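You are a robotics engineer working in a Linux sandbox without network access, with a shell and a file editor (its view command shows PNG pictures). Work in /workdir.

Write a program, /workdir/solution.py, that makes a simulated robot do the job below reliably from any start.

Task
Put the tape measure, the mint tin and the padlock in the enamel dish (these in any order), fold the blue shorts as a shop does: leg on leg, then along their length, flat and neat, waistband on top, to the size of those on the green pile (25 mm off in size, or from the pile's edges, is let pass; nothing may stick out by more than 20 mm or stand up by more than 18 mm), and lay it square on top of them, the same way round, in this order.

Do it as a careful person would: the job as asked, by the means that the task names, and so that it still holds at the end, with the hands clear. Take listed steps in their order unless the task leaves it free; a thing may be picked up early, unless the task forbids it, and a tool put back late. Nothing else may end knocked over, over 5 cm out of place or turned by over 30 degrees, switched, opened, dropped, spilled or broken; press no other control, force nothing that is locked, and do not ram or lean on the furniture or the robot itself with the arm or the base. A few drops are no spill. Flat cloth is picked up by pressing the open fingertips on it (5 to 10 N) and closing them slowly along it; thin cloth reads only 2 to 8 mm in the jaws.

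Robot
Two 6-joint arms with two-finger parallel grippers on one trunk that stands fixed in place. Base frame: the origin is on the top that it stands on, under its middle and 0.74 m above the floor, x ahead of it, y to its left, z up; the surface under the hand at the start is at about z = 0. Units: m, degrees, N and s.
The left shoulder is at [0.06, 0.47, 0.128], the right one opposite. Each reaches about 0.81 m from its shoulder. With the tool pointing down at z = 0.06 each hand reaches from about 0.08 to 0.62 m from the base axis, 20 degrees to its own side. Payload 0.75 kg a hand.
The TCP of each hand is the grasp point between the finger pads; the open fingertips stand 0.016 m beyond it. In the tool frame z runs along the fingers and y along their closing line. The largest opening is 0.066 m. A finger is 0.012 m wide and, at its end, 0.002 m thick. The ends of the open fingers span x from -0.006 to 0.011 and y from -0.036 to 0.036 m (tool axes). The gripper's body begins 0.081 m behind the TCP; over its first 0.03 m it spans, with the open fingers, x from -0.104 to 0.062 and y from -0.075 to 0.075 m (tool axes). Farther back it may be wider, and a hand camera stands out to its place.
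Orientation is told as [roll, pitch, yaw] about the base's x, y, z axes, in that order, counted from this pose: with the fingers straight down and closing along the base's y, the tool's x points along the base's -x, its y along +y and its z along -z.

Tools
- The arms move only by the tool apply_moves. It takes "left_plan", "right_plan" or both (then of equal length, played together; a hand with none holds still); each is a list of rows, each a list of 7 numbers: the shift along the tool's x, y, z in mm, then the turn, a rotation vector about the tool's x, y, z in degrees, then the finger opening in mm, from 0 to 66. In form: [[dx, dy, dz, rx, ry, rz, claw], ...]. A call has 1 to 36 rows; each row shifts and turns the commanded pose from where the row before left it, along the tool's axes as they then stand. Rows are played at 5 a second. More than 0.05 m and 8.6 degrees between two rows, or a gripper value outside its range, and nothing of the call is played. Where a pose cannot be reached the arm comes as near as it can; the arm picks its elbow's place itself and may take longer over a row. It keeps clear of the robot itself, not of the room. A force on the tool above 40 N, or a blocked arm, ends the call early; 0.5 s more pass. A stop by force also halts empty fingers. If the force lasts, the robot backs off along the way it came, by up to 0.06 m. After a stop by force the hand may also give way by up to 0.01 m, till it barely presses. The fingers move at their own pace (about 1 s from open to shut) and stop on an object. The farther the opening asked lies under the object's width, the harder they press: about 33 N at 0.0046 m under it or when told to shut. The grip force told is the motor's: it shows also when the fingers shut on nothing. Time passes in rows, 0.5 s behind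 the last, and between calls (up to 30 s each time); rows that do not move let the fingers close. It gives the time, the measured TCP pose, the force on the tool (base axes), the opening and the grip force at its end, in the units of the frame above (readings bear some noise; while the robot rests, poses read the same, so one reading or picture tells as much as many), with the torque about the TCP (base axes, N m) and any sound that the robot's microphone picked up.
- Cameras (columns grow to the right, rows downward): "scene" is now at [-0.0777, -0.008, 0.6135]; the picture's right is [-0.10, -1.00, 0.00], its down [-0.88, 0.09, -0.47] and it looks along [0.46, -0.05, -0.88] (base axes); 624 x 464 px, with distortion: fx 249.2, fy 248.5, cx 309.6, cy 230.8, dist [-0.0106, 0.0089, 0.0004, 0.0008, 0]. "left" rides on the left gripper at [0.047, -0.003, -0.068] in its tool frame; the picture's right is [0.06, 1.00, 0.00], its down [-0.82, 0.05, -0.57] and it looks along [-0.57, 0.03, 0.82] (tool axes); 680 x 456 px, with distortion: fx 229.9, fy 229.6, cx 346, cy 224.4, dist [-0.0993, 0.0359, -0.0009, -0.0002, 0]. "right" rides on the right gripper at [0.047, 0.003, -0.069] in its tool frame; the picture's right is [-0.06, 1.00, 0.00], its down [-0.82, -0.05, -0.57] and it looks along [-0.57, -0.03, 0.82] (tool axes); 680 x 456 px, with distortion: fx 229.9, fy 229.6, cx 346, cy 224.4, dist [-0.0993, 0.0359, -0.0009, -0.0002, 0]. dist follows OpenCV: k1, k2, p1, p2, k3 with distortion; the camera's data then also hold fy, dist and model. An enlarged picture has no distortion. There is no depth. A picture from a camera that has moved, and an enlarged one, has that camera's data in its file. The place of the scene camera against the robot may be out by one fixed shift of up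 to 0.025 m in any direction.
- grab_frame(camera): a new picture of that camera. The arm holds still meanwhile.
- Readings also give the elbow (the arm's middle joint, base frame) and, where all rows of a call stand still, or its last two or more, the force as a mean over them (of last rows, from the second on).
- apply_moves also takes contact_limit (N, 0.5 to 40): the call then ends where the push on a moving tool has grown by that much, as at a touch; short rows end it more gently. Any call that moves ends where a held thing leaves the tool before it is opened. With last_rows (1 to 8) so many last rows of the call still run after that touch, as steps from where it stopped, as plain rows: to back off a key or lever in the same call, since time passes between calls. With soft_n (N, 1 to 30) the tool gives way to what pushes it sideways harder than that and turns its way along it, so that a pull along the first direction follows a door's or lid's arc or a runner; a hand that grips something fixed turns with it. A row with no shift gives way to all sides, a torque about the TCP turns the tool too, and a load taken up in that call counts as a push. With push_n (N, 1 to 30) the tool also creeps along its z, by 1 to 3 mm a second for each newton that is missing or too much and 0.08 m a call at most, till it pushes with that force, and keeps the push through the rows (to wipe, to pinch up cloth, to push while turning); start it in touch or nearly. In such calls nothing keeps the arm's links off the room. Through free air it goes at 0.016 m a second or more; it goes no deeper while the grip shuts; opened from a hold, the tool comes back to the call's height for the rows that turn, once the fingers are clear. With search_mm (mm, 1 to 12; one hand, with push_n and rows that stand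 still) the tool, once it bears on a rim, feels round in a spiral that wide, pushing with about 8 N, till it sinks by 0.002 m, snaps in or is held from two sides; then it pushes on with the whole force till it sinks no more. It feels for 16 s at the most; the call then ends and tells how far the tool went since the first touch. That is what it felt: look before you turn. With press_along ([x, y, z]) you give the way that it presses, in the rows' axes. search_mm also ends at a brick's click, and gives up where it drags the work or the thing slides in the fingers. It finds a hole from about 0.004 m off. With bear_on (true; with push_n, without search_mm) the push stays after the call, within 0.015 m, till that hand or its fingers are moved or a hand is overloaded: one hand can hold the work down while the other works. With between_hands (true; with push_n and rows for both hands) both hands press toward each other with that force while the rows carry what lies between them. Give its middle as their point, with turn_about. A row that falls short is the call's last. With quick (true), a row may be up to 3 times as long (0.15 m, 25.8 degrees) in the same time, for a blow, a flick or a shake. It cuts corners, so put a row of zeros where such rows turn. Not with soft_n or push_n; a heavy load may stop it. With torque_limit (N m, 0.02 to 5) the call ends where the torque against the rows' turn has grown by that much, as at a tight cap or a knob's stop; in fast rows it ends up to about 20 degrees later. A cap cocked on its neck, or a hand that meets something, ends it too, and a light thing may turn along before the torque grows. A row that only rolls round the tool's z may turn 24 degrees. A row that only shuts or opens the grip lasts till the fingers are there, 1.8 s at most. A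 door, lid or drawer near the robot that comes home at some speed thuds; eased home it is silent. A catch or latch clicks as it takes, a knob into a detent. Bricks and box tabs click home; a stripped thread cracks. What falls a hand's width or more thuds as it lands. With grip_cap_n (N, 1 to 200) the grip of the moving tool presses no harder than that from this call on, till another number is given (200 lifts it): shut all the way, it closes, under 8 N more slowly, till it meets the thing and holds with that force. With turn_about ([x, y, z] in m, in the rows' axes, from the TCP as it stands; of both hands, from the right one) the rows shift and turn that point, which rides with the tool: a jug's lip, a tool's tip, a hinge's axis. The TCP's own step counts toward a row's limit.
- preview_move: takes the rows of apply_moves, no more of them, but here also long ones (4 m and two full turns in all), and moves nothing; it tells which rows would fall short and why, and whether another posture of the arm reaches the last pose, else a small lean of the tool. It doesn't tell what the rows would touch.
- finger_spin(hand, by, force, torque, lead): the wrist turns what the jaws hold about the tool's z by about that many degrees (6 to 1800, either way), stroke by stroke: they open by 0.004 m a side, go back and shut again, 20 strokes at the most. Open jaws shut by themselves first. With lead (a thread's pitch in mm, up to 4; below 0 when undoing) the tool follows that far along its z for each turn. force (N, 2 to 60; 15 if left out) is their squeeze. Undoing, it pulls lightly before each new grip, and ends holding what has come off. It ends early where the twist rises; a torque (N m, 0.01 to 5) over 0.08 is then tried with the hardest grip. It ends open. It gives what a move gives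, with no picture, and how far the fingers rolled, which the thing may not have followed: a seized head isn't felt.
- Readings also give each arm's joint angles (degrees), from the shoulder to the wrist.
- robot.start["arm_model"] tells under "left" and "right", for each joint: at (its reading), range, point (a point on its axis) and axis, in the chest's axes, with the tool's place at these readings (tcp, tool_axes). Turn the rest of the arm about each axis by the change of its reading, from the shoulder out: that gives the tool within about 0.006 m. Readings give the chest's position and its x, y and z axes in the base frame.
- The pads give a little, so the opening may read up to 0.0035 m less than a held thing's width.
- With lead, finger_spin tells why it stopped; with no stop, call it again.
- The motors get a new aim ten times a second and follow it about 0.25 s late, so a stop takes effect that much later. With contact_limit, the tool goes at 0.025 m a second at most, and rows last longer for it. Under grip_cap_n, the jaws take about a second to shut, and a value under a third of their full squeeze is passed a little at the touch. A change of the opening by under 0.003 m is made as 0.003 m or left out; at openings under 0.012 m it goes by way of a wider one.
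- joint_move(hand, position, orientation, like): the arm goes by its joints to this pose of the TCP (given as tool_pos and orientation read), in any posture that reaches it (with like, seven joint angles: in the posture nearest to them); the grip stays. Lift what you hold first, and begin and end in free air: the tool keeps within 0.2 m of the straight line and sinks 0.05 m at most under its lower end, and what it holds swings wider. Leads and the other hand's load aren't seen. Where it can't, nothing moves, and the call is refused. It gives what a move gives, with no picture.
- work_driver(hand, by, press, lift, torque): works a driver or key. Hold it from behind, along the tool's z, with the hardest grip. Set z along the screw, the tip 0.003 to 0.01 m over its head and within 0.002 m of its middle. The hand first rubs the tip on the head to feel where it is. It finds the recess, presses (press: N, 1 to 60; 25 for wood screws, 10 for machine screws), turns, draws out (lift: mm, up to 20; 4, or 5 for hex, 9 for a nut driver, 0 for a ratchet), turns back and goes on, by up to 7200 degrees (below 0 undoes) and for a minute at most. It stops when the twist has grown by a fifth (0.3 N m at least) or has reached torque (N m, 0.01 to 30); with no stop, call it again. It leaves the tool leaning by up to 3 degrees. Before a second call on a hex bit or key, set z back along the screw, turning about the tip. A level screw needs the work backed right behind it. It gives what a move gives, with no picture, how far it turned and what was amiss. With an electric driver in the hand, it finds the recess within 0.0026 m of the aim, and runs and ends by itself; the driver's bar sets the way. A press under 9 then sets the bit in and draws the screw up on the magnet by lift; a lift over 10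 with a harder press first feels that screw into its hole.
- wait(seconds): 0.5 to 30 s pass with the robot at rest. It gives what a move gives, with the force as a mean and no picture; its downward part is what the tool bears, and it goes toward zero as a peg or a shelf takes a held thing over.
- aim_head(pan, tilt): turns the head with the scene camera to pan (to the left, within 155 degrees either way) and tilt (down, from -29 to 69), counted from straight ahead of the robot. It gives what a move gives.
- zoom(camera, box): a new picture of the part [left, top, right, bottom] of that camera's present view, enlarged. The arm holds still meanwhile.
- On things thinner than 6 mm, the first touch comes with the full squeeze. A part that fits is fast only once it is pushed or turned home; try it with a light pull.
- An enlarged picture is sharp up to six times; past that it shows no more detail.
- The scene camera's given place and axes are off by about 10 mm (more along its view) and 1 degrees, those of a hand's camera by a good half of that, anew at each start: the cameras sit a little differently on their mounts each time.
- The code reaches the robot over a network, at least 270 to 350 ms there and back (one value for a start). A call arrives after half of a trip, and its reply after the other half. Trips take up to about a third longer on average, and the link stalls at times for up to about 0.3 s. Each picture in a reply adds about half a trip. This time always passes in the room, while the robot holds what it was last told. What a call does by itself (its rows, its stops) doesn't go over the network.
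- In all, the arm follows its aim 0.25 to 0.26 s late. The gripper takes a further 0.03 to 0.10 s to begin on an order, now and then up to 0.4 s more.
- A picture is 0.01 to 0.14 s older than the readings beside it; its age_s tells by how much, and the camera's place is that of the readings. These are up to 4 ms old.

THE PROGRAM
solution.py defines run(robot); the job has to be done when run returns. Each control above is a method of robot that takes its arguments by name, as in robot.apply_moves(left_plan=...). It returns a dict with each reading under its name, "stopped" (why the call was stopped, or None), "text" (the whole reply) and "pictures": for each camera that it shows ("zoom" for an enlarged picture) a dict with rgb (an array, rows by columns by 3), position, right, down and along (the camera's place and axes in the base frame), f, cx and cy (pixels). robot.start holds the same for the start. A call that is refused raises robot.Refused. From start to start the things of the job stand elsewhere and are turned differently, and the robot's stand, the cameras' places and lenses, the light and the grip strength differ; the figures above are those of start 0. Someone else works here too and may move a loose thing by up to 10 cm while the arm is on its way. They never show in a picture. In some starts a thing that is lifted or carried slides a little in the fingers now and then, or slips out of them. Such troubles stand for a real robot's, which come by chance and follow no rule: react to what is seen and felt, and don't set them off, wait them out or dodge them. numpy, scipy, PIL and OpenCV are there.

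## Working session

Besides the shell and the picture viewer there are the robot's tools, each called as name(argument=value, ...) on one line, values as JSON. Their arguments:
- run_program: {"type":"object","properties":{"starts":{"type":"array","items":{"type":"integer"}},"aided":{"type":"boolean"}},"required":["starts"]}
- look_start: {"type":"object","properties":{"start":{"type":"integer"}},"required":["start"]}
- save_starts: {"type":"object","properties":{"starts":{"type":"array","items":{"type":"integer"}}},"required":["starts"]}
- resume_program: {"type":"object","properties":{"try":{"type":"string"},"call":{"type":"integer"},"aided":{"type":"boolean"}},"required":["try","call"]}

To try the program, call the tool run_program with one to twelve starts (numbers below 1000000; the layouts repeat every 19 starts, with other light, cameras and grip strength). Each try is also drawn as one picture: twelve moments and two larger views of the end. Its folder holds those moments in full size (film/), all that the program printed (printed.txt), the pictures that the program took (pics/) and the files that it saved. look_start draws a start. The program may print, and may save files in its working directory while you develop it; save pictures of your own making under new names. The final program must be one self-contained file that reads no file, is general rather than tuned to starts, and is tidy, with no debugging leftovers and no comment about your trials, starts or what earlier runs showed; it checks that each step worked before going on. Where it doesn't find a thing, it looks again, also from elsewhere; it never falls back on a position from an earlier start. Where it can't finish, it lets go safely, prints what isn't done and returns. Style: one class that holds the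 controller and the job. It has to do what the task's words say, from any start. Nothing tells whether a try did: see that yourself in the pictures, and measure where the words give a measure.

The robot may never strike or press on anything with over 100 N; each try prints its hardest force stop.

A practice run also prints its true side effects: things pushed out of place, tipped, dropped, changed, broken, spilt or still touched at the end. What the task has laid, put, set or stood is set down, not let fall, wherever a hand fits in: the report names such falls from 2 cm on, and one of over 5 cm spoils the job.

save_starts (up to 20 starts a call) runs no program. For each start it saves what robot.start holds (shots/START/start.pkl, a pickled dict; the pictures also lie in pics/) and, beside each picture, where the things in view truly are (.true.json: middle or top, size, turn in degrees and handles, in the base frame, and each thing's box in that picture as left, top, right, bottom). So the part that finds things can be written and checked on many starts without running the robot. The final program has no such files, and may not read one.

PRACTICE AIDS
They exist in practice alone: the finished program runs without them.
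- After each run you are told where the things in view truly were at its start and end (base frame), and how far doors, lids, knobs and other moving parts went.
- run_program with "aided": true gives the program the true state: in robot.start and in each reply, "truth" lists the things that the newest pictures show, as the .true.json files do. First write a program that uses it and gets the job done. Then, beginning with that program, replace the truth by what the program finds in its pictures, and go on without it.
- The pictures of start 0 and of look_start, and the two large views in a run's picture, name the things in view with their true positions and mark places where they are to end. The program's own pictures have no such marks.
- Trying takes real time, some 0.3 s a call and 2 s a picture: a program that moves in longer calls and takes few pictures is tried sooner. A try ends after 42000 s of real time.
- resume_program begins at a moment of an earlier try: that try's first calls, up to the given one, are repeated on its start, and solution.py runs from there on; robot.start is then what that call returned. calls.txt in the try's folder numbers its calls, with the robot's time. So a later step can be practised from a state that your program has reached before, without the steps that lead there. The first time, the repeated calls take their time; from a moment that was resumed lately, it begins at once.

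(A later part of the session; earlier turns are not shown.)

View /workdir/v/a.png

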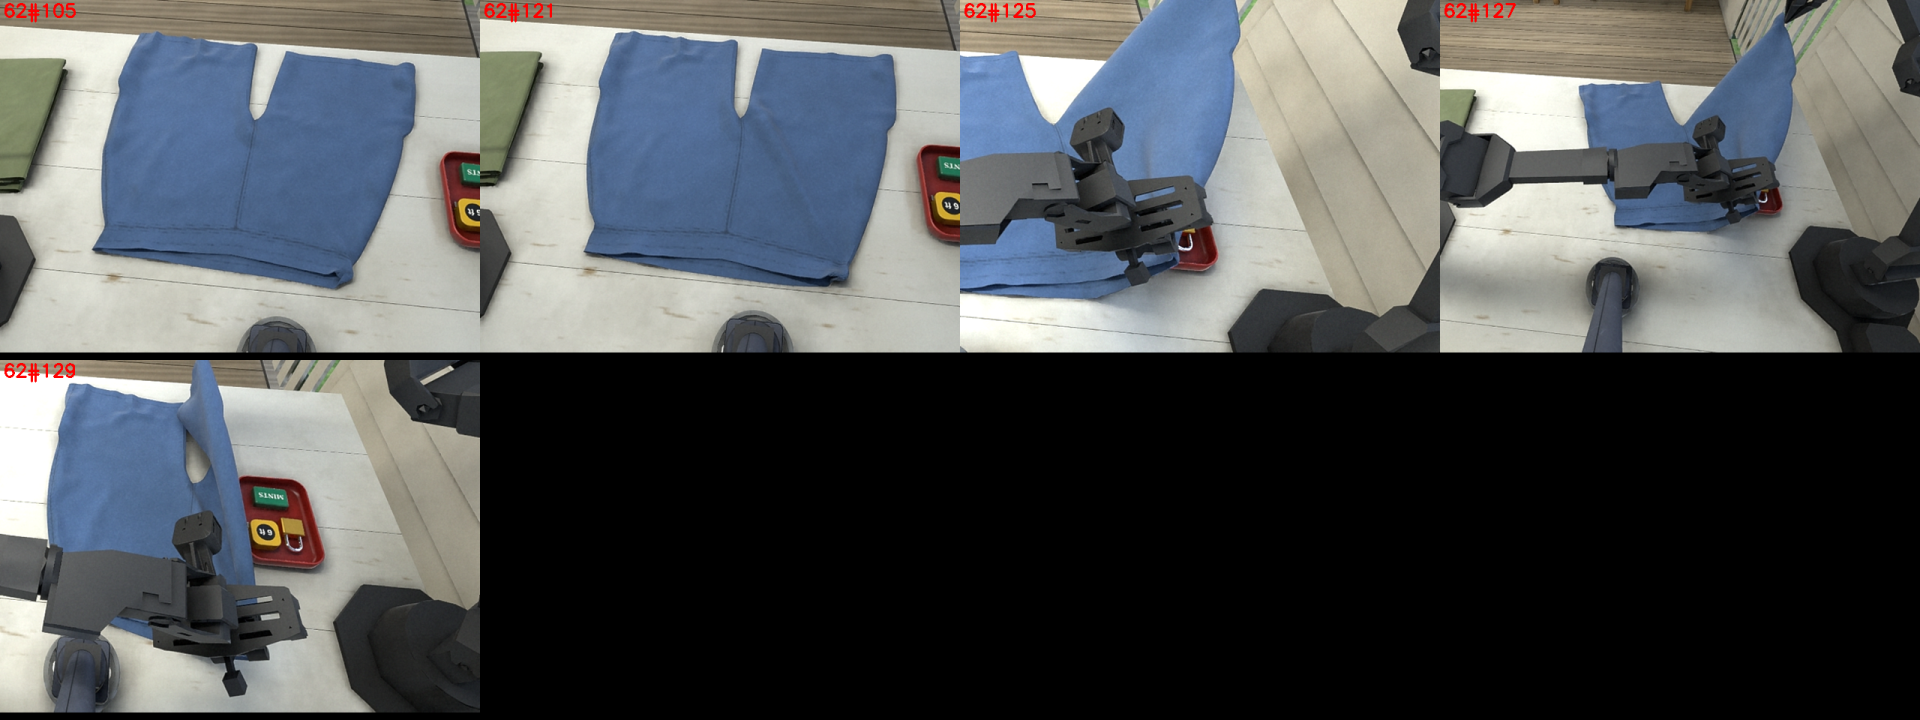

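```bash
cd /workdir && wc -l src/*.py && ls
```

```text
  207 src/10_head.py
  223 src/20_ctrl.py
  160 src/30_things.py
  505 src/40_cloth.py
    3 src/90_run.py
 1098 total
__pycache__
brief.sh
build.sh
cal1.py
dev.py
ed.py
film.py
job.py
lab1.py
lab2.py
lab3.py
lab4.py
lab5.py
lab6.py
lab7.py
lab8.py
lab9.py
layouts.json
lib0.py
mont.py
pick.py
pics
runs
shots
show.sh
sim
sol007.py
sol011.py
sol012.py
sol015.py
solution.py
src
src_011
src_015
src_024
src_029
start0
t_band.py
t_band2.py
t_corn.py
t_fric.py
t_grip.py
t_k.py
t_pinch.py
t_st.py
t_things.py
v
vw.py
```

```bash
cd /workdir && cat src/40_cloth.py
```

```text
    # ---- Handling cloth ----

    def holds(self, hand):
        return self.claw[hand] == 0 and self.width(hand) > 0.0003

    def tip(self, hand):
        point, axes = self.aim[hand]
        return point + TIP * axes[:, 2]

    def felt_tip(self, hand):
        point, axes = self.pose(hand)
        return point + TIP * axes[:, 2]

    def floor(self, point):
        """The height of what the cloth lies on at a point."""
        return PILE_TOP if depth_in(placed(FOLDED, self.pile), point) > -0.008 else 0.0

    def can_pinch(self, hand, point):
        """Whether a point is within reach, on the table and clear of the dish and the robot."""
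        return (distance(point, SHOULDER[hand][:2]) < 0.74 and 0.05 < point[0] < self.far_edge - 0.02
                and min(distance(point, SHOULDER[h][:2]) for h in HANDS) > 0.15
                and distance(point, 0) > 0.11 and self.inset(point, self.dish) < -0.03)

    def bend(self, hand, point, axes):
        """How far the wrist is bent downward, in radians."""
        twist, bend = self.joints(hand, point, axes)[3:5]
        return bend * np.cos(twist)

    def strain(self, hand, point, axes):
        """Zero if the arm reaches a pose with its wrist neither straight enough to flip nor at its stop."""
        swing, _, _, twist, bend, _ = self.joints(hand, point, axes)
        sidelong = abs(wrap(np.degrees(swing) - self.outward(hand, point))) / 60
        return max(0, 40 * (0.002 - self.slack(hand, point, axes)), 0.3 - bend * np.cos(twist), bend - 2.05, sidelong - 1)

    def reaching(self, hand, tip, axes, lean=0):
        """The pose with the fingertips at a point, leaned outward from these axes as nearly as wanted."""
        out = self.outward(hand, tip)
        turns = [tool_axes(0, a, out) @ FINGERS_DOWN @ axes for a in sorted(range(0, 126, 3), key=lambda a: abs(a - lean))]
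        poses = [(tip - TIP * turn[:, 2], turn) for turn in turns]
        return min(poses, key=lambda pose: (self.bend(hand, *pose) < 0.13, self.strain(hand, *pose)))

    def level_pinch(self, hand, tip, yaw, pitch=0, roll=0):
        """The pose nearest to this yaw and pitch that puts both fingertips down about a point."""
        out = self.outward(hand, tip)
        for turn in out + np.linspace(1, 0, 16) * np.clip(wrap(yaw - out), -135, 135):
            for slant in sorted(range(0, 49, 3), key=lambda a: abs(a - pitch)):
                axes = self.pitched(turn, slant, roll * (1 - slant / 48))
                if not self.strain(hand, tip - TIP * axes[:, 2], axes):
                    return tip - TIP * axes[:, 2], axes
        return self.reaching(hand, tip, tool_axes(out), 48)

    def yaw(self, hand):
        """The turn of a hand about the vertical, apart from its lean."""
        quaternion = Rot.from_matrix(self.aim[hand][1] @ FINGERS_DOWN).as_quat()
        return wrap(2 * bearing(quaternion[[3, 2]]))

    @staticmethod
    def lean_apart(tips):
        """The lean that keeps the grippers' bodies clear of each other."""
        return min(220 * (0.32 - distance(*tips)), 39) if len(tips) == 2 else 0

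    def holding_at(self, stop):
        """The leg that takes the hands to {hand: (fingertip point, yaw)}."""
        lean = self.lean_apart([tip for tip, _ in stop.values()])
        return {h: (*self.reaching(h, np.array(tip), tool_axes(yaw), lean), None) for h, (tip, yaw) in stop.items()}

    def carry(self, *legs, speed=0.22, **options):
        """Move with the cloth in hand, and make sure that it still is."""
        arrived = self.move(*[leg | {"speed": speed} for leg in legs], **options)
        if not all(self.holds(h) for h in HANDS if h in legs[0]):
            raise Setback("the cloth slipped")
        if not arrived:
            raise Setback(self.reading["stopped"] or "an arm fell short")

    def follow_push(self, hand, way):
        """Bring the aim up to date after the hand has crept along a direction."""
        point = self.pose(hand)[0]
        lead = self.aim[hand][0] - point
        self.aim[hand] = (point + np.clip(lead + (0.004 - lead @ way) * way, -0.011, 0.011), self.aim[hand][1])

    def edge_grip(self, hand, point, deep, opening, yaw=None):
        """A grip with one finger on each side of an edge; deep is the bearing into the cloth."""
        near = self.outward(hand, point) if yaw is None else yaw
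        yaw = near + wrap(deep + 90 - near, 180)
        return Grip(point + (opening / 2000 - 0.010) * heading(deep), yaw, opening, np.sign(wrap(deep - yaw)))

    def pinch(self, grips, thickness=0.004, pitch=0):
        """Press the open fingertips on the cloth at {hand: grip} and shut them; False if one is empty."""
        poses = {}
        for hand, (point, yaw, _, side) in grips.items():
            tip = at(point - 0.002 * heading(self.outward(hand, point)), self.floor(point) + thickness)
            poses[hand] = self.level_pinch(hand, tip, yaw, pitch, -7 * side)
        above = {h: (point + 0.05 * UP - 0.034 * axes[:, 2], axes, grips[h].opening) for h, (point, axes) in poses.items()}
        down = {h: (point, None, None) for h, (point, _) in poses.items()}
        if not self.move(*self.leaving(grips), above | {"speed": 0.24}, down | {"speed": 0.14}):
            raise Setback("the way to the cloth was blocked")
        press = unit(sum(-UP @ axes for _, axes in poses.values()))
        together = all(-UP @ axes @ press > 0.96 for _, axes in poses.values())
        for hands in [list(grips)] if together else [[h] for h in grips]:
            press = unit(sum(-UP @ poses[h][1] for h in hands))
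            shut = {h: (poses[h][0] + CLOSING_SHIFT * grips[h].side * at(poses[h][1][:, 1], 0), None, 0) for h in hands}
            if self.move({h: (None, None, None) for h in hands} | {"rows": 2},
                         shut | {"rows": 3 if grips[hands[0]].side else 1}, push_n=7, press_along=press.tolist()):
                for hand in hands:
                    self.follow_push(hand, poses[hand][1] @ press)
            else:
                self.move({h: (None, None, 0) for h in hands})
        return all(self.holds(h) for h in grips)

    def take(self, grips, edge, **how):
        """Pinch the cloth; a hand that comes up empty tries again, farther inside the outline."""
        for _ in range(3):
            if self.pinch(grips, **how):
                return
            steps = 0.008 * heading(np.arange(0, 360, 15)).T
            grips = {h: grip._replace(point=max(grip.point + steps, key=lambda p: depth_in(edge, p)),
                                      opening=min(grip.opening + 6, 66))
                     for h, grip in grips.items() if not self.holds(h)}
        raise Setback("the fingers came up empty")

    def settle(self, tips, speed=0.08):
        """Take the fingertips to {hand: point}, aiming off by as much as they trail now."""
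        goals = {h: tip + self.aim[h][0] - self.pose(h)[0] for h, tip in tips.items()}
        self.move({h: (*self.reaching(h, goal, self.aim[h][1]), None) for h, goal in goals.items()} | {"speed": speed})

    def release(self, tips, ways):
        """Set the cloth down at {hand: point} and stroke its edge out along {hand: bearing}."""
        self.settle(tips)
        self.move({h: (None, None, 16) for h in tips})
        self.settle({h: tip + at(0.04 * heading(ways[h]), 0) for h, tip in tips.items()})
        self.park(*tips)

    def let_go(self):
        """Lay whatever cloth is still held up across the middle of the table and clear the hands away."""
        holding = [h for h in HANDS if self.holds(h) and self.tip(h)[2] > 0.15][:1]
        self.park(*[h for h in HANDS if h not in holding])
        for hand in holding:
            route = [(0.36, -0.06, 0.62), (0.35, 0.06, 0.34), (0.30, 0.17, 0.05)]
            self.move(*[self.holding_at({hand: ((x, SPREAD_LANE + y * SIDE[hand], z), -70 * SIDE[hand])})
                        for x, y, z in route])
            self.park(hand)

    # ---- Seeing cloth ----

    def edge_in(self, pic, whole=False):
        """The outline of the largest blue patch, or of all, taken to lie on the table and over the pile."""
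        edges, pile = [], placed(FOLDED, self.pile)
        for shape in outlines(colour_mask(pic["rgb"], "blue"))[:3 if whole else 1]:
            points = on_plane(pic, shape, 0.005)
            for z in np.linspace(0, PILE_TOP, 7)[1:]:
                raised = on_plane(pic, shape, z + 0.005)
                borne = np.array([depth_in(pile, p) > 1.3 * (z - PILE_TOP) - 0.015 for p in raised])
                points[borne] = raised[borne]
            if area(shape) > 400:
                edges.append(resampled(ndimage.gaussian_filter1d(points, 1.2, axis=0, mode="wrap")))
        return np.vstack(edges) if edges else None

    def survey(self, whole=False):
        """The outline of the blue shorts."""
        for _ in range(2):
            edge = self.edge_in(self.frame("scene"), whole)
            if edge is not None:
                low, high = edge.min(0) - 0.04, edge.max(0) + 0.04
                middle = (low + high) / 2
                edge = self.edge_in(self.look(at(middle, self.floor(middle)), *(high - low) / 2), whole)
            if edge is not None:
                return edge
            self.let_go()
        raise Unfinished("the blue shorts were not found")

    def find_pile(self, loaded=False):
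        """The place of the pile, from the far and near rims of its silhouette."""
        top = PILE_TOP + (0.018 if loaded else -0.003)
        for look in range(2):
            pic = self.look((0.37, 0.44, 0), 0.25, 0.39) if look == 0 else self.frame("scene")
            mask = colour_mask(pic["rgb"], "olive") | colour_mask(pic["rgb"], "blue") * loaded
            shapes = outlines(cv2.morphologyEx(mask, cv2.MORPH_CLOSE, np.ones((7, 7))))
            if shapes and area(on_plane(pic, shapes[0])) > 0.6 * area(FOLDED):
                break
        else:
            raise Unfinished("the green pile was not found")
        ways = heading(np.arange(0, 360, 10))
        reach = np.minimum(*[(on_plane(pic, shapes[0], z) @ ways).max(0) for z in (0.004, top)])
        (origin, yaw), _ = fit_shape(resampled(on_plane(pic, shapes[0], top / 2)), FOLDED)
        fit = least_squares(lambda p: (placed(FOLDED, (p[:2], p[2])) @ ways).max(0) - reach, [*origin, yaw],
                            loss="soft_l1", f_scale=0.003, x_scale=[0.01, 0.01, 3])
        self.pile = fit.x[:2], fit.x[2]

    @staticmethod
    def stitching(pic, edge, deep):
        """How clearly the waistband's two rows of stitches run beside each point of an edge."""
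        shade = np.log(cv2.GaussianBlur(pic["raw"]["rgb"].astype(np.float32).mean(2), (0, 0), 0.9) + 5)
        strip = np.array([[(a, b) for b in np.arange(-0.021, 0.022, 0.0015)] for a in np.arange(0, 0.070, 0.001)])
        best = np.zeros(len(edge))
        for turn in (-14, -7, 0, 7, 14):
            across = turned(deep, turn)
            grid = edge[:, None, None] + np.einsum("abk,nkj->nabj", strip, np.stack([across, turned(across, 90)], 1))
            pixels = project(pic, np.insert(grid, 2, 0.005, axis=3))
            tone = ndimage.map_coordinates(shade, pixels.T[::-1], order=1, mode="nearest").reshape(grid.shape[:3])
            tone = ndimage.uniform_filter1d(tone, 5, axis=2)
            before, after = np.roll(tone, 3, 1), np.roll(tone, -3, 1)
            groove = np.clip(np.minimum(before, after) - tone, -0.01, 0.04)
            groove[ndimage.maximum_filter1d(abs(before - after), 7, axis=1) > 0.22] = -0.01
            line = ndimage.maximum_filter1d(groove, 3, axis=1).mean(2)
            line -= np.maximum(np.median(line[:, 8:64], axis=1), 0)[:, None]
            second = ndimage.maximum_filter1d(line, 13, axis=1)
            best = np.maximum(best, np.minimum(line[:, 9:26], second[:, 39:56]).max(1))
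        return best

    def stitching_along(self, edge):
        """Look closely for stitches along all of an edge."""
        score, deep, unseen = np.zeros(len(edge)), inward(edge, 5), np.ones(len(edge), bool)
        while unseen.sum() > 12:
            rest = edge[unseen]
            first = rest[np.argmax(rest[:, 1])]
            part = unseen & (abs(edge - first) < (0.26, 0.26)).all(1)
            covered = np.vstack([edge[part], edge[part] + 0.06 * deep[part]])
            low, high = covered.min(0) - 0.02, covered.max(0) + 0.02
            score[part] = self.stitching(self.look(at((low + high) / 2, 0), *(high - low) / 2), edge[part], deep[part])
            unseen &= ~part
        return score

    def find_waistband(self, edge):
        """The two ends of the straight stretch of the outline along which the waistband runs."""
        size = len(edge)
        total = np.cumsum(np.tile(np.minimum(self.stitching_along(edge), 0.016) - 0.007, 2))
        merit, first, count = max((total[i + n] - total[i], i, n) for i in range(size) for n in range(10, 100))
        if merit < 0.15:
            return None
        edge = np.roll(edge, size // 2 - first - count // 2, 0)
        seed = edge[size // 2 - count // 2:][:count]
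        own = within(edge, (seed.mean(0), bearing(seed[count // 2:].mean(0) - seed[:count // 2].mean(0))))
        stretches = ndimage.label(abs(own[:, 1]) < 0.04)[0]
        straight = stretches == stretches[size // 2]
        return [edge[straight][np.argmax(own[straight] @ (end, -1))] for end in (-1, 1)]

    # ---- Spreading ----

    def abreast(self, x, z, span, lane=SPREAD_LANE):
        return self.holding_at({h: ((x, lane + SIDE[h] * span / 2, z), -90 * SIDE[h]) for h in HANDS})

    def span(self):
        return distance(*map(self.tip, HANDS))

    def stretch(self, *legs):
        """Carry the cloth while the hands creep apart until it is taut."""
        turns = [(h, leg[h][1]) for leg in legs for h in HANDS]
        apart = unit(sum(SIDE[h] * axes[1] for h, axes in turns))
        self.carry(*legs, push_n=TENSION, press_along=apart.tolist())
        for hand in HANDS:
            self.follow_push(hand, self.aim[hand][1] @ apart)

    def hang(self):
        """Raise both hands and part them until the cloth is taut; gives how far it hangs down."""
        x, z = 0.40, 0.52
        rise = {h: (at(self.tip(h), 0.14), self.yaw(h)) for h in HANDS}
        self.carry(self.holding_at(rise), self.abreast(x, z, self.span()))
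        for gain in (0.055, 0.10, 0.14, 0.14):
            before = self.span()
            gain = min(gain, WIDEST - before)
            if gain > 0.03:
                self.stretch(self.abreast(x, z, before) | {"rows": gain / (CREEP * TENSION * ROW_S)})
            if self.span() < before + 0.75 * gain:
                break
        pic, drops = self.frame("scene"), np.arange(0, LENGTH - 0.012, 0.005)
        across = SPREAD_LANE + np.linspace(-0.4, 0.4, 21) * self.span()
        pixels = project(pic, [(x, y, z - drop) for y in across for drop in drops])
        blue = ndimage.map_coordinates(colour_mask(pic["rgb"], "blue"), pixels.T[::-1], order=0)
        return drops[blue.reshape(len(across), -1).any(0)].max(initial=0.2)

    def lay_out(self, drop):
        """Sweep the hanging cloth onto the table, drawing it toward the robot."""
        span, near = self.span(), np.clip(0.54 - drop, NEAR, 0.18)
        far = min(0.61, near + drop + 0.16)
        route = [(far, drop + 0.03), (far - 0.05, drop - 0.01), (far - 0.13, drop - 0.04), (near + 0.09, 0.10)]
        self.carry(*[self.abreast(x, z, span) for x, z in route], self.abreast(near, 0.015, min(span, 0.52)))
        self.park(*HANDS)

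    def lay_flat(self):
        """Lower the shorts by the waist behind the table and draw them over its edge, which opens the legs."""
        span, lane, edge = self.span(), FOLDING_LANE, self.far_edge
        self.carry(self.abreast(0.68, 0.50, span - 0.02, 0), self.abreast(edge + 0.10, 0.30, span - 0.02, 0),
                   self.abreast(edge + 0.06, 0.07, span - 0.01, lane))
        route = [(edge - 0.05, 0.04), (edge - 0.16, 0.10), (0.32, 0.18)]
        self.stretch(*[self.abreast(x, z, span, lane) for x, z in route])
        span, near = self.span(), WAIST_AT + 0.03
        self.carry(*[self.abreast(x, z, span, lane) for x, z in [(near + 0.08, 0.11), (near, 0.025)]])
        self.release({h: at(self.tip(h), 0.008) for h in HANDS}, {h: 165 * SIDE[h] for h in HANDS})

    def share_out(self, points):
        """Two points as a grip for each hand, facing each other; None if the hands cannot take them."""
        for left, right in sorted([points, points[::-1]], key=lambda pair: pair[1][1]):
            if self.can_pinch("left", left) and self.can_pinch("right", right) and unit(left - right)[1] > -0.3:
                return {"left": Grip(left, bearing(right - left)), "right": Grip(right, bearing(left - right))}
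        return None

    def end_grips(self, ends):
        """Grips across both ends of a run of the outline, or as near to them as the hands reach."""
        along, length = bearing(ends[1] - ends[0]), distance(*ends)
        for first, last in sorted(product(np.arange(0.02, 0.2, 0.03), repeat=2), key=sum):
            grips = self.share_out(placed([(first, 0), (length - last, 0)], (ends[0], along)))
            if grips and length - first - last > 0.11:
                return {h: self.edge_grip(h, grip.point, along + 90, 46, grip.yaw) for h, grip in grips.items()}
        return None

    def wide_grips(self, edge, band):
        """Grips far apart: on the legs if the waistband shows, else across the table or aslant."""
        deep = inward(edge, 8)[::3]
        spots = edge[::3]
        inside = spots + deep * (0.03 + 0.016 * np.maximum(-deep[:, :1], 0))
        apart = distance(spots[:, None], spots)
        if band:
            bonus = distance(spots[:, None], np.linspace(*band)).min(1)
            merit = apart + 1.2 * (bonus[:, None] + bonus)
        elif self.last_hold:
            merit = apart + 4 * spots[:, :1]
        else:
            merit = (spots @ heading(75))[:, None] + spots @ heading(-75)
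        reached = np.array([any(self.can_pinch(h, p) for h in HANDS) and depth_in(edge, p) > 0.018 for p in inside])
        pairs = np.argwhere(reached[:, None] & reached & (apart > 0.17))
        return next(filter(None, (self.share_out(inside[pair]) for pair in sorted(pairs, key=lambda p: -merit[p[0], p[1]]))), None)

    def fetch(self, edge):
        """Bring cloth that only one hand reaches back to the middle of the table."""
        spots = [(h, p) for h in HANDS for p in edge + 0.04 * inward(edge, 8) if self.can_pinch(h, p)]
        if not spots:
            raise Unfinished("the blue shorts are out of reach")
        hand, point = min(spots, key=lambda spot: distance(spot[1], (0.33, 0.1 * SIDE[spot[0]])))
        self.take({hand: Grip(point, self.outward(hand, point))}, edge, thickness=0.012)
        self.carry(self.holding_at({hand: (at(point, 0.3), self.yaw(hand))}))
        self.let_go()

    def spread(self, edge):
        """One round of taking a better hold, letting the shorts hang out and laying them down.

        A hold by both legs leaves the waistband flat at the far side, and a hold by its ends lays all flat.
        """
        nearly_flat = area(edge) > 0.78 * area(FLAT) and fit_shape(edge, FLAT)[1] < 0.11
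        if nearly_flat or self.last_hold == "waist":
            band = [edge[np.argmax(edge @ (-1, 0.6 * side))] for side in (1, -1)]
        else:
            band = area(edge) > 0.27 * area(FLAT) and self.find_waistband(edge)
        enough = 0.17 if self.last_hold == "legs" else 0.27
        grips = (nearly_flat or band and (band[1] - band[0])[1] > enough) and self.end_grips(band)
        hold = "waist" if grips else "legs" if band else "any"
        grips, self.last_hold = grips or self.wide_grips(edge, band), None
        if not grips:
            return self.fetch(edge)
        self.take(grips, edge, pitch=self.lean_apart([grip.point for grip in grips.values()]),
                  thickness=0.004 if hold == "waist" else 0.010)
        drop = self.hang()
        if hold == "waist" and 0.27 < self.span() < 0.41 and drop > 0.42:
            self.lay_flat()
        else:
            self.lay_out(drop)
        self.last_hold = hold

    # ---- Folding and stacking ----

    @staticmethod
    def sides_at(edge, place, along):
        """How far to the right and to the left the cloth reaches, this far from the waist."""
        own = within(edge, place)
        across = own[abs(own[:, 0] - along) < 0.008, 1]
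        if not len(across):
            raise Setback("the shorts do not lie as expected")
        return across.min(), across.max()

    def side_points(self, edge, place, along):
        """The points of the right and the left edge, this far from the waist."""
        return placed([(along, across) for across in self.sides_at(edge, place, along)], place)

    def seam_ends(self, edge, yaw, side):
        """Where the hands take one side of the shorts: at the waistband, and a little above the hem."""
        waist, hem = (edge[np.argmax(edge @ heading(yaw + side * way))] for way in (150, 50))
        own = within(edge, (hem, yaw))
        above = abs(own[:, 0] + ABOVE_HEM) < 0.008
        if not above.any():
            raise Setback("the shorts do not lie as expected")
        return {"left": waist + 0.014 * heading(yaw), "right": edge[above][np.argmax(side * own[above, 1])]}

    def fold_legs(self, edge, place):
        """Lift the right half, draw the shorts to the right by it, and lay it over onto the left half."""
        ends = self.seam_ends(edge, place[1], -1)
        self.take({h: self.edge_grip(h, ends[h], place[1] + 90, 36, 0) for h in HANDS}, edge)
        held = {h: within(self.felt_tip(h)[:2], place) for h in HANDS}
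        aside = np.array([WAIST_AT, self.side_lane()]), -8

        def leg(tips, lean=0):
            return {h: (*self.reaching(h, tips[h], tool_axes(0), lean * (h == "left")), None) for h in HANDS}

        def raised(spot, out, up):
            return leg({h: at(placed((along, 0), spot) + (0, out * across), -up * across)
                        for h, (along, across) in held.items()})

        def short_of(back, up):
            return leg({h: goals[h] + held[h][1] * np.array([0, back, -up]) for h in HANDS}, 40)

        self.carry(raised(place, 0.9, 0.4), raised(place, 0.6, 0.95), raised(aside, 0.38, 1.0), speed=0.16)
        edge = self.survey(whole=True)
        goals = self.seam_ends(edge[edge[:, 0] < self.far_edge + 0.04], 0, 1)
        goals = {h: at(goals[h] - (0, 0.036), 0.014) for h in HANDS}
        self.carry(short_of(0.9, 0.7), short_of(0.3, 0.25), short_of(0.04, 0.08), speed=0.16)
        self.release(goals, {"left": 95, "right": 85})

    def push_pile(self, goal):
        """Slide the pile toward a place, with both fingertips against the side of its lowest pair."""
        side = PILE_RIGHT if within(placed(PILE_MIDDLE, goal), self.pile)[1] > PILE_MIDDLE[1] else PILE_LEFT
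        spot = min(np.linspace(*side), key=lambda p: abs(pushed(self.pile, p, placed(p, goal)) - goal[1]))
        start, end = placed(spot, self.pile), placed(spot, goal)

        def behind(point, gap, z):
            way = pushed(self.pile, spot, point) + bearing(side[1] - side[0]) + 90
            axes = self.pitched(way + 180, -22)
            return {"left": (at(point - gap * heading(way), z) - TIP * axes[:, 2], axes, 66), "speed": 0.1}

        if self.move(behind(start, 0.035, 0.12) | {"speed": 0.24}, behind(start, 0.025, 0.008)):
            self.move(*[behind(point, 0, 0.012) for point in np.linspace(start, end, 4)], behind(end, 0.035, 0.03))
            self.pile = goal
        self.park("left")

    def slide_pile(self, goal, leeway, loaded=False):
        """Push the pile and look at it until it stands near enough to a place."""
        for _ in range(5):
            self.find_pile(loaded)
            if distance(*[placed(PILE_MIDDLE, p) for p in (self.pile, goal)]) < leeway and abs(self.pile[1] - goal[1]) < 9:
                return
            self.push_pile(goal)
        raise Unfinished("the pile could not be slid to its place")

    def side_lane(self):
        """How far to the right the shorts can lie beside the dish."""
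        ys = np.arange(-0.19, 0, 0.005)
        return next(y for y in ys if max(self.inset((x, y), self.dish) for x in np.arange(0.1, 0.6, 0.01)) < -0.05)

    def fold_across(self, edge, place):
        """Lift the shorts by the line of the second fold, so that they hang doubled, and lay them on the pile."""
        waist, hip = (self.side_points(edge, place, along)[0] for along in (0.04, 0.23))
        place = waist, bearing(hip - waist)
        own = within(edge, place)
        place = placed((np.median(own[(own[:, 0] < 0.03) & (abs(own[:, 1] - 0.09) < 0.06), 0]), 0), place), place[1]
        right, left = self.side_points(edge, place, FOLD_AT)
        self.take({"left": self.edge_grip("left", left, place[1] - 90, 50, 0),
                   "right": self.edge_grip("right", right, place[1] + 90, 40, 0)}, edge, thickness=0.005)
        grips = {h: within(self.felt_tip(h)[:2], place) for h in HANDS}

        def over(spot, along, z):
            sag = {h: max(self.aim[h][0][2] - self.pose(h)[0][2] - 0.004, 0) for h in HANDS}
            return {h: (*self.reaching(h, at(placed((along, grips[h][1]), spot), z + sag[h]),
                                       tool_axes(spot[1], 20, spot[1] - 90 * SIDE[h])), None) for h in HANDS}

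        self.carry(over(place, FOLD_AT - 0.01, 0.15), over(place, FOLD_AT - 0.08, 0.34), speed=0.18)
        self.carry(over(self.pile, 0.01, 0.33), speed=0.16)
        for route in ([(0.01, 0.22), (0.08, 0.15)], [(0.18, 0.09), (0.24, 0.045)]):
            self.carry(*[over(self.pile, along, PILE_TOP + z) for along, z in route], speed=0.15)
        self.release({h: at(placed((FOLD_AT - 0.015, grips[h][1]), self.pile), PILE_TOP + 0.02) for h in HANDS},
                     {h: self.pile[1] + 90 * SIDE[h] for h in HANDS})

    def overhang(self, edge):
        """How far the folded shorts reach beyond the pile's near, right, far and left edge."""
        sight = edge - self.overview["position"][:2]
        behind = (inward(edge, 3) * sight).sum(1, keepdims=True) < 0
        own = within(edge - behind * sight * 0.016 / self.overview["position"][2], self.pile)
        return np.r_[-own.min(0), own.max(0) - FOLDED.max(0)]

    def advance(self):
        """Look at the shorts and do the next thing that they need; True once they lie on the pile."""
        edge = self.survey()
        if fit_shape(edge, FOLDED)[1] < 0.04 and abs(self.overhang(edge)).max() < 0.02:
            return True
        place, misfit = fit_shape(edge, LEG_ON_LEG)
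        if misfit < 0.045:
            self.slide_pile(PILE_AT_HAND, 0.022)
            edge = self.survey()
            return self.fold_across(edge, fit_shape(edge, LEG_ON_LEG)[0])
        if placed(PILE_RIGHT, self.pile)[:, 1].min() < PILE_ASIDE[0][1] - 0.03:
            return self.push_pile(PILE_ASIDE)
        place, misfit = fit_shape(edge, FLAT)
        if misfit < 0.05:
            return self.fold_legs(edge, place)
        return self.spread(edge)

    def stack_shorts(self):
        self.find_pile()
        home = self.pile
        for _ in range(30):
            try:
                if self.advance():
                    return self.slide_pile(home, 0.02, loaded=True)
            except Setback as setback:
                print(f"Looking at the shorts again: {setback}.")
                self.let_go()
        raise Unfinished("the shorts did not come out neat")

    def run(self):
        steps = {"the things into the dish": self.fill_dish, "the shorts folded and on the pile": self.stack_shorts}
        try:
            self.calibrate()
            for name, step in list(steps.items()):
                step()
                del steps[name]
        except (Unfinished, self.robot.Refused) as problem:
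            self.let_go()
            print(f"Not done: {', '.join(steps)} ({problem}).")
```

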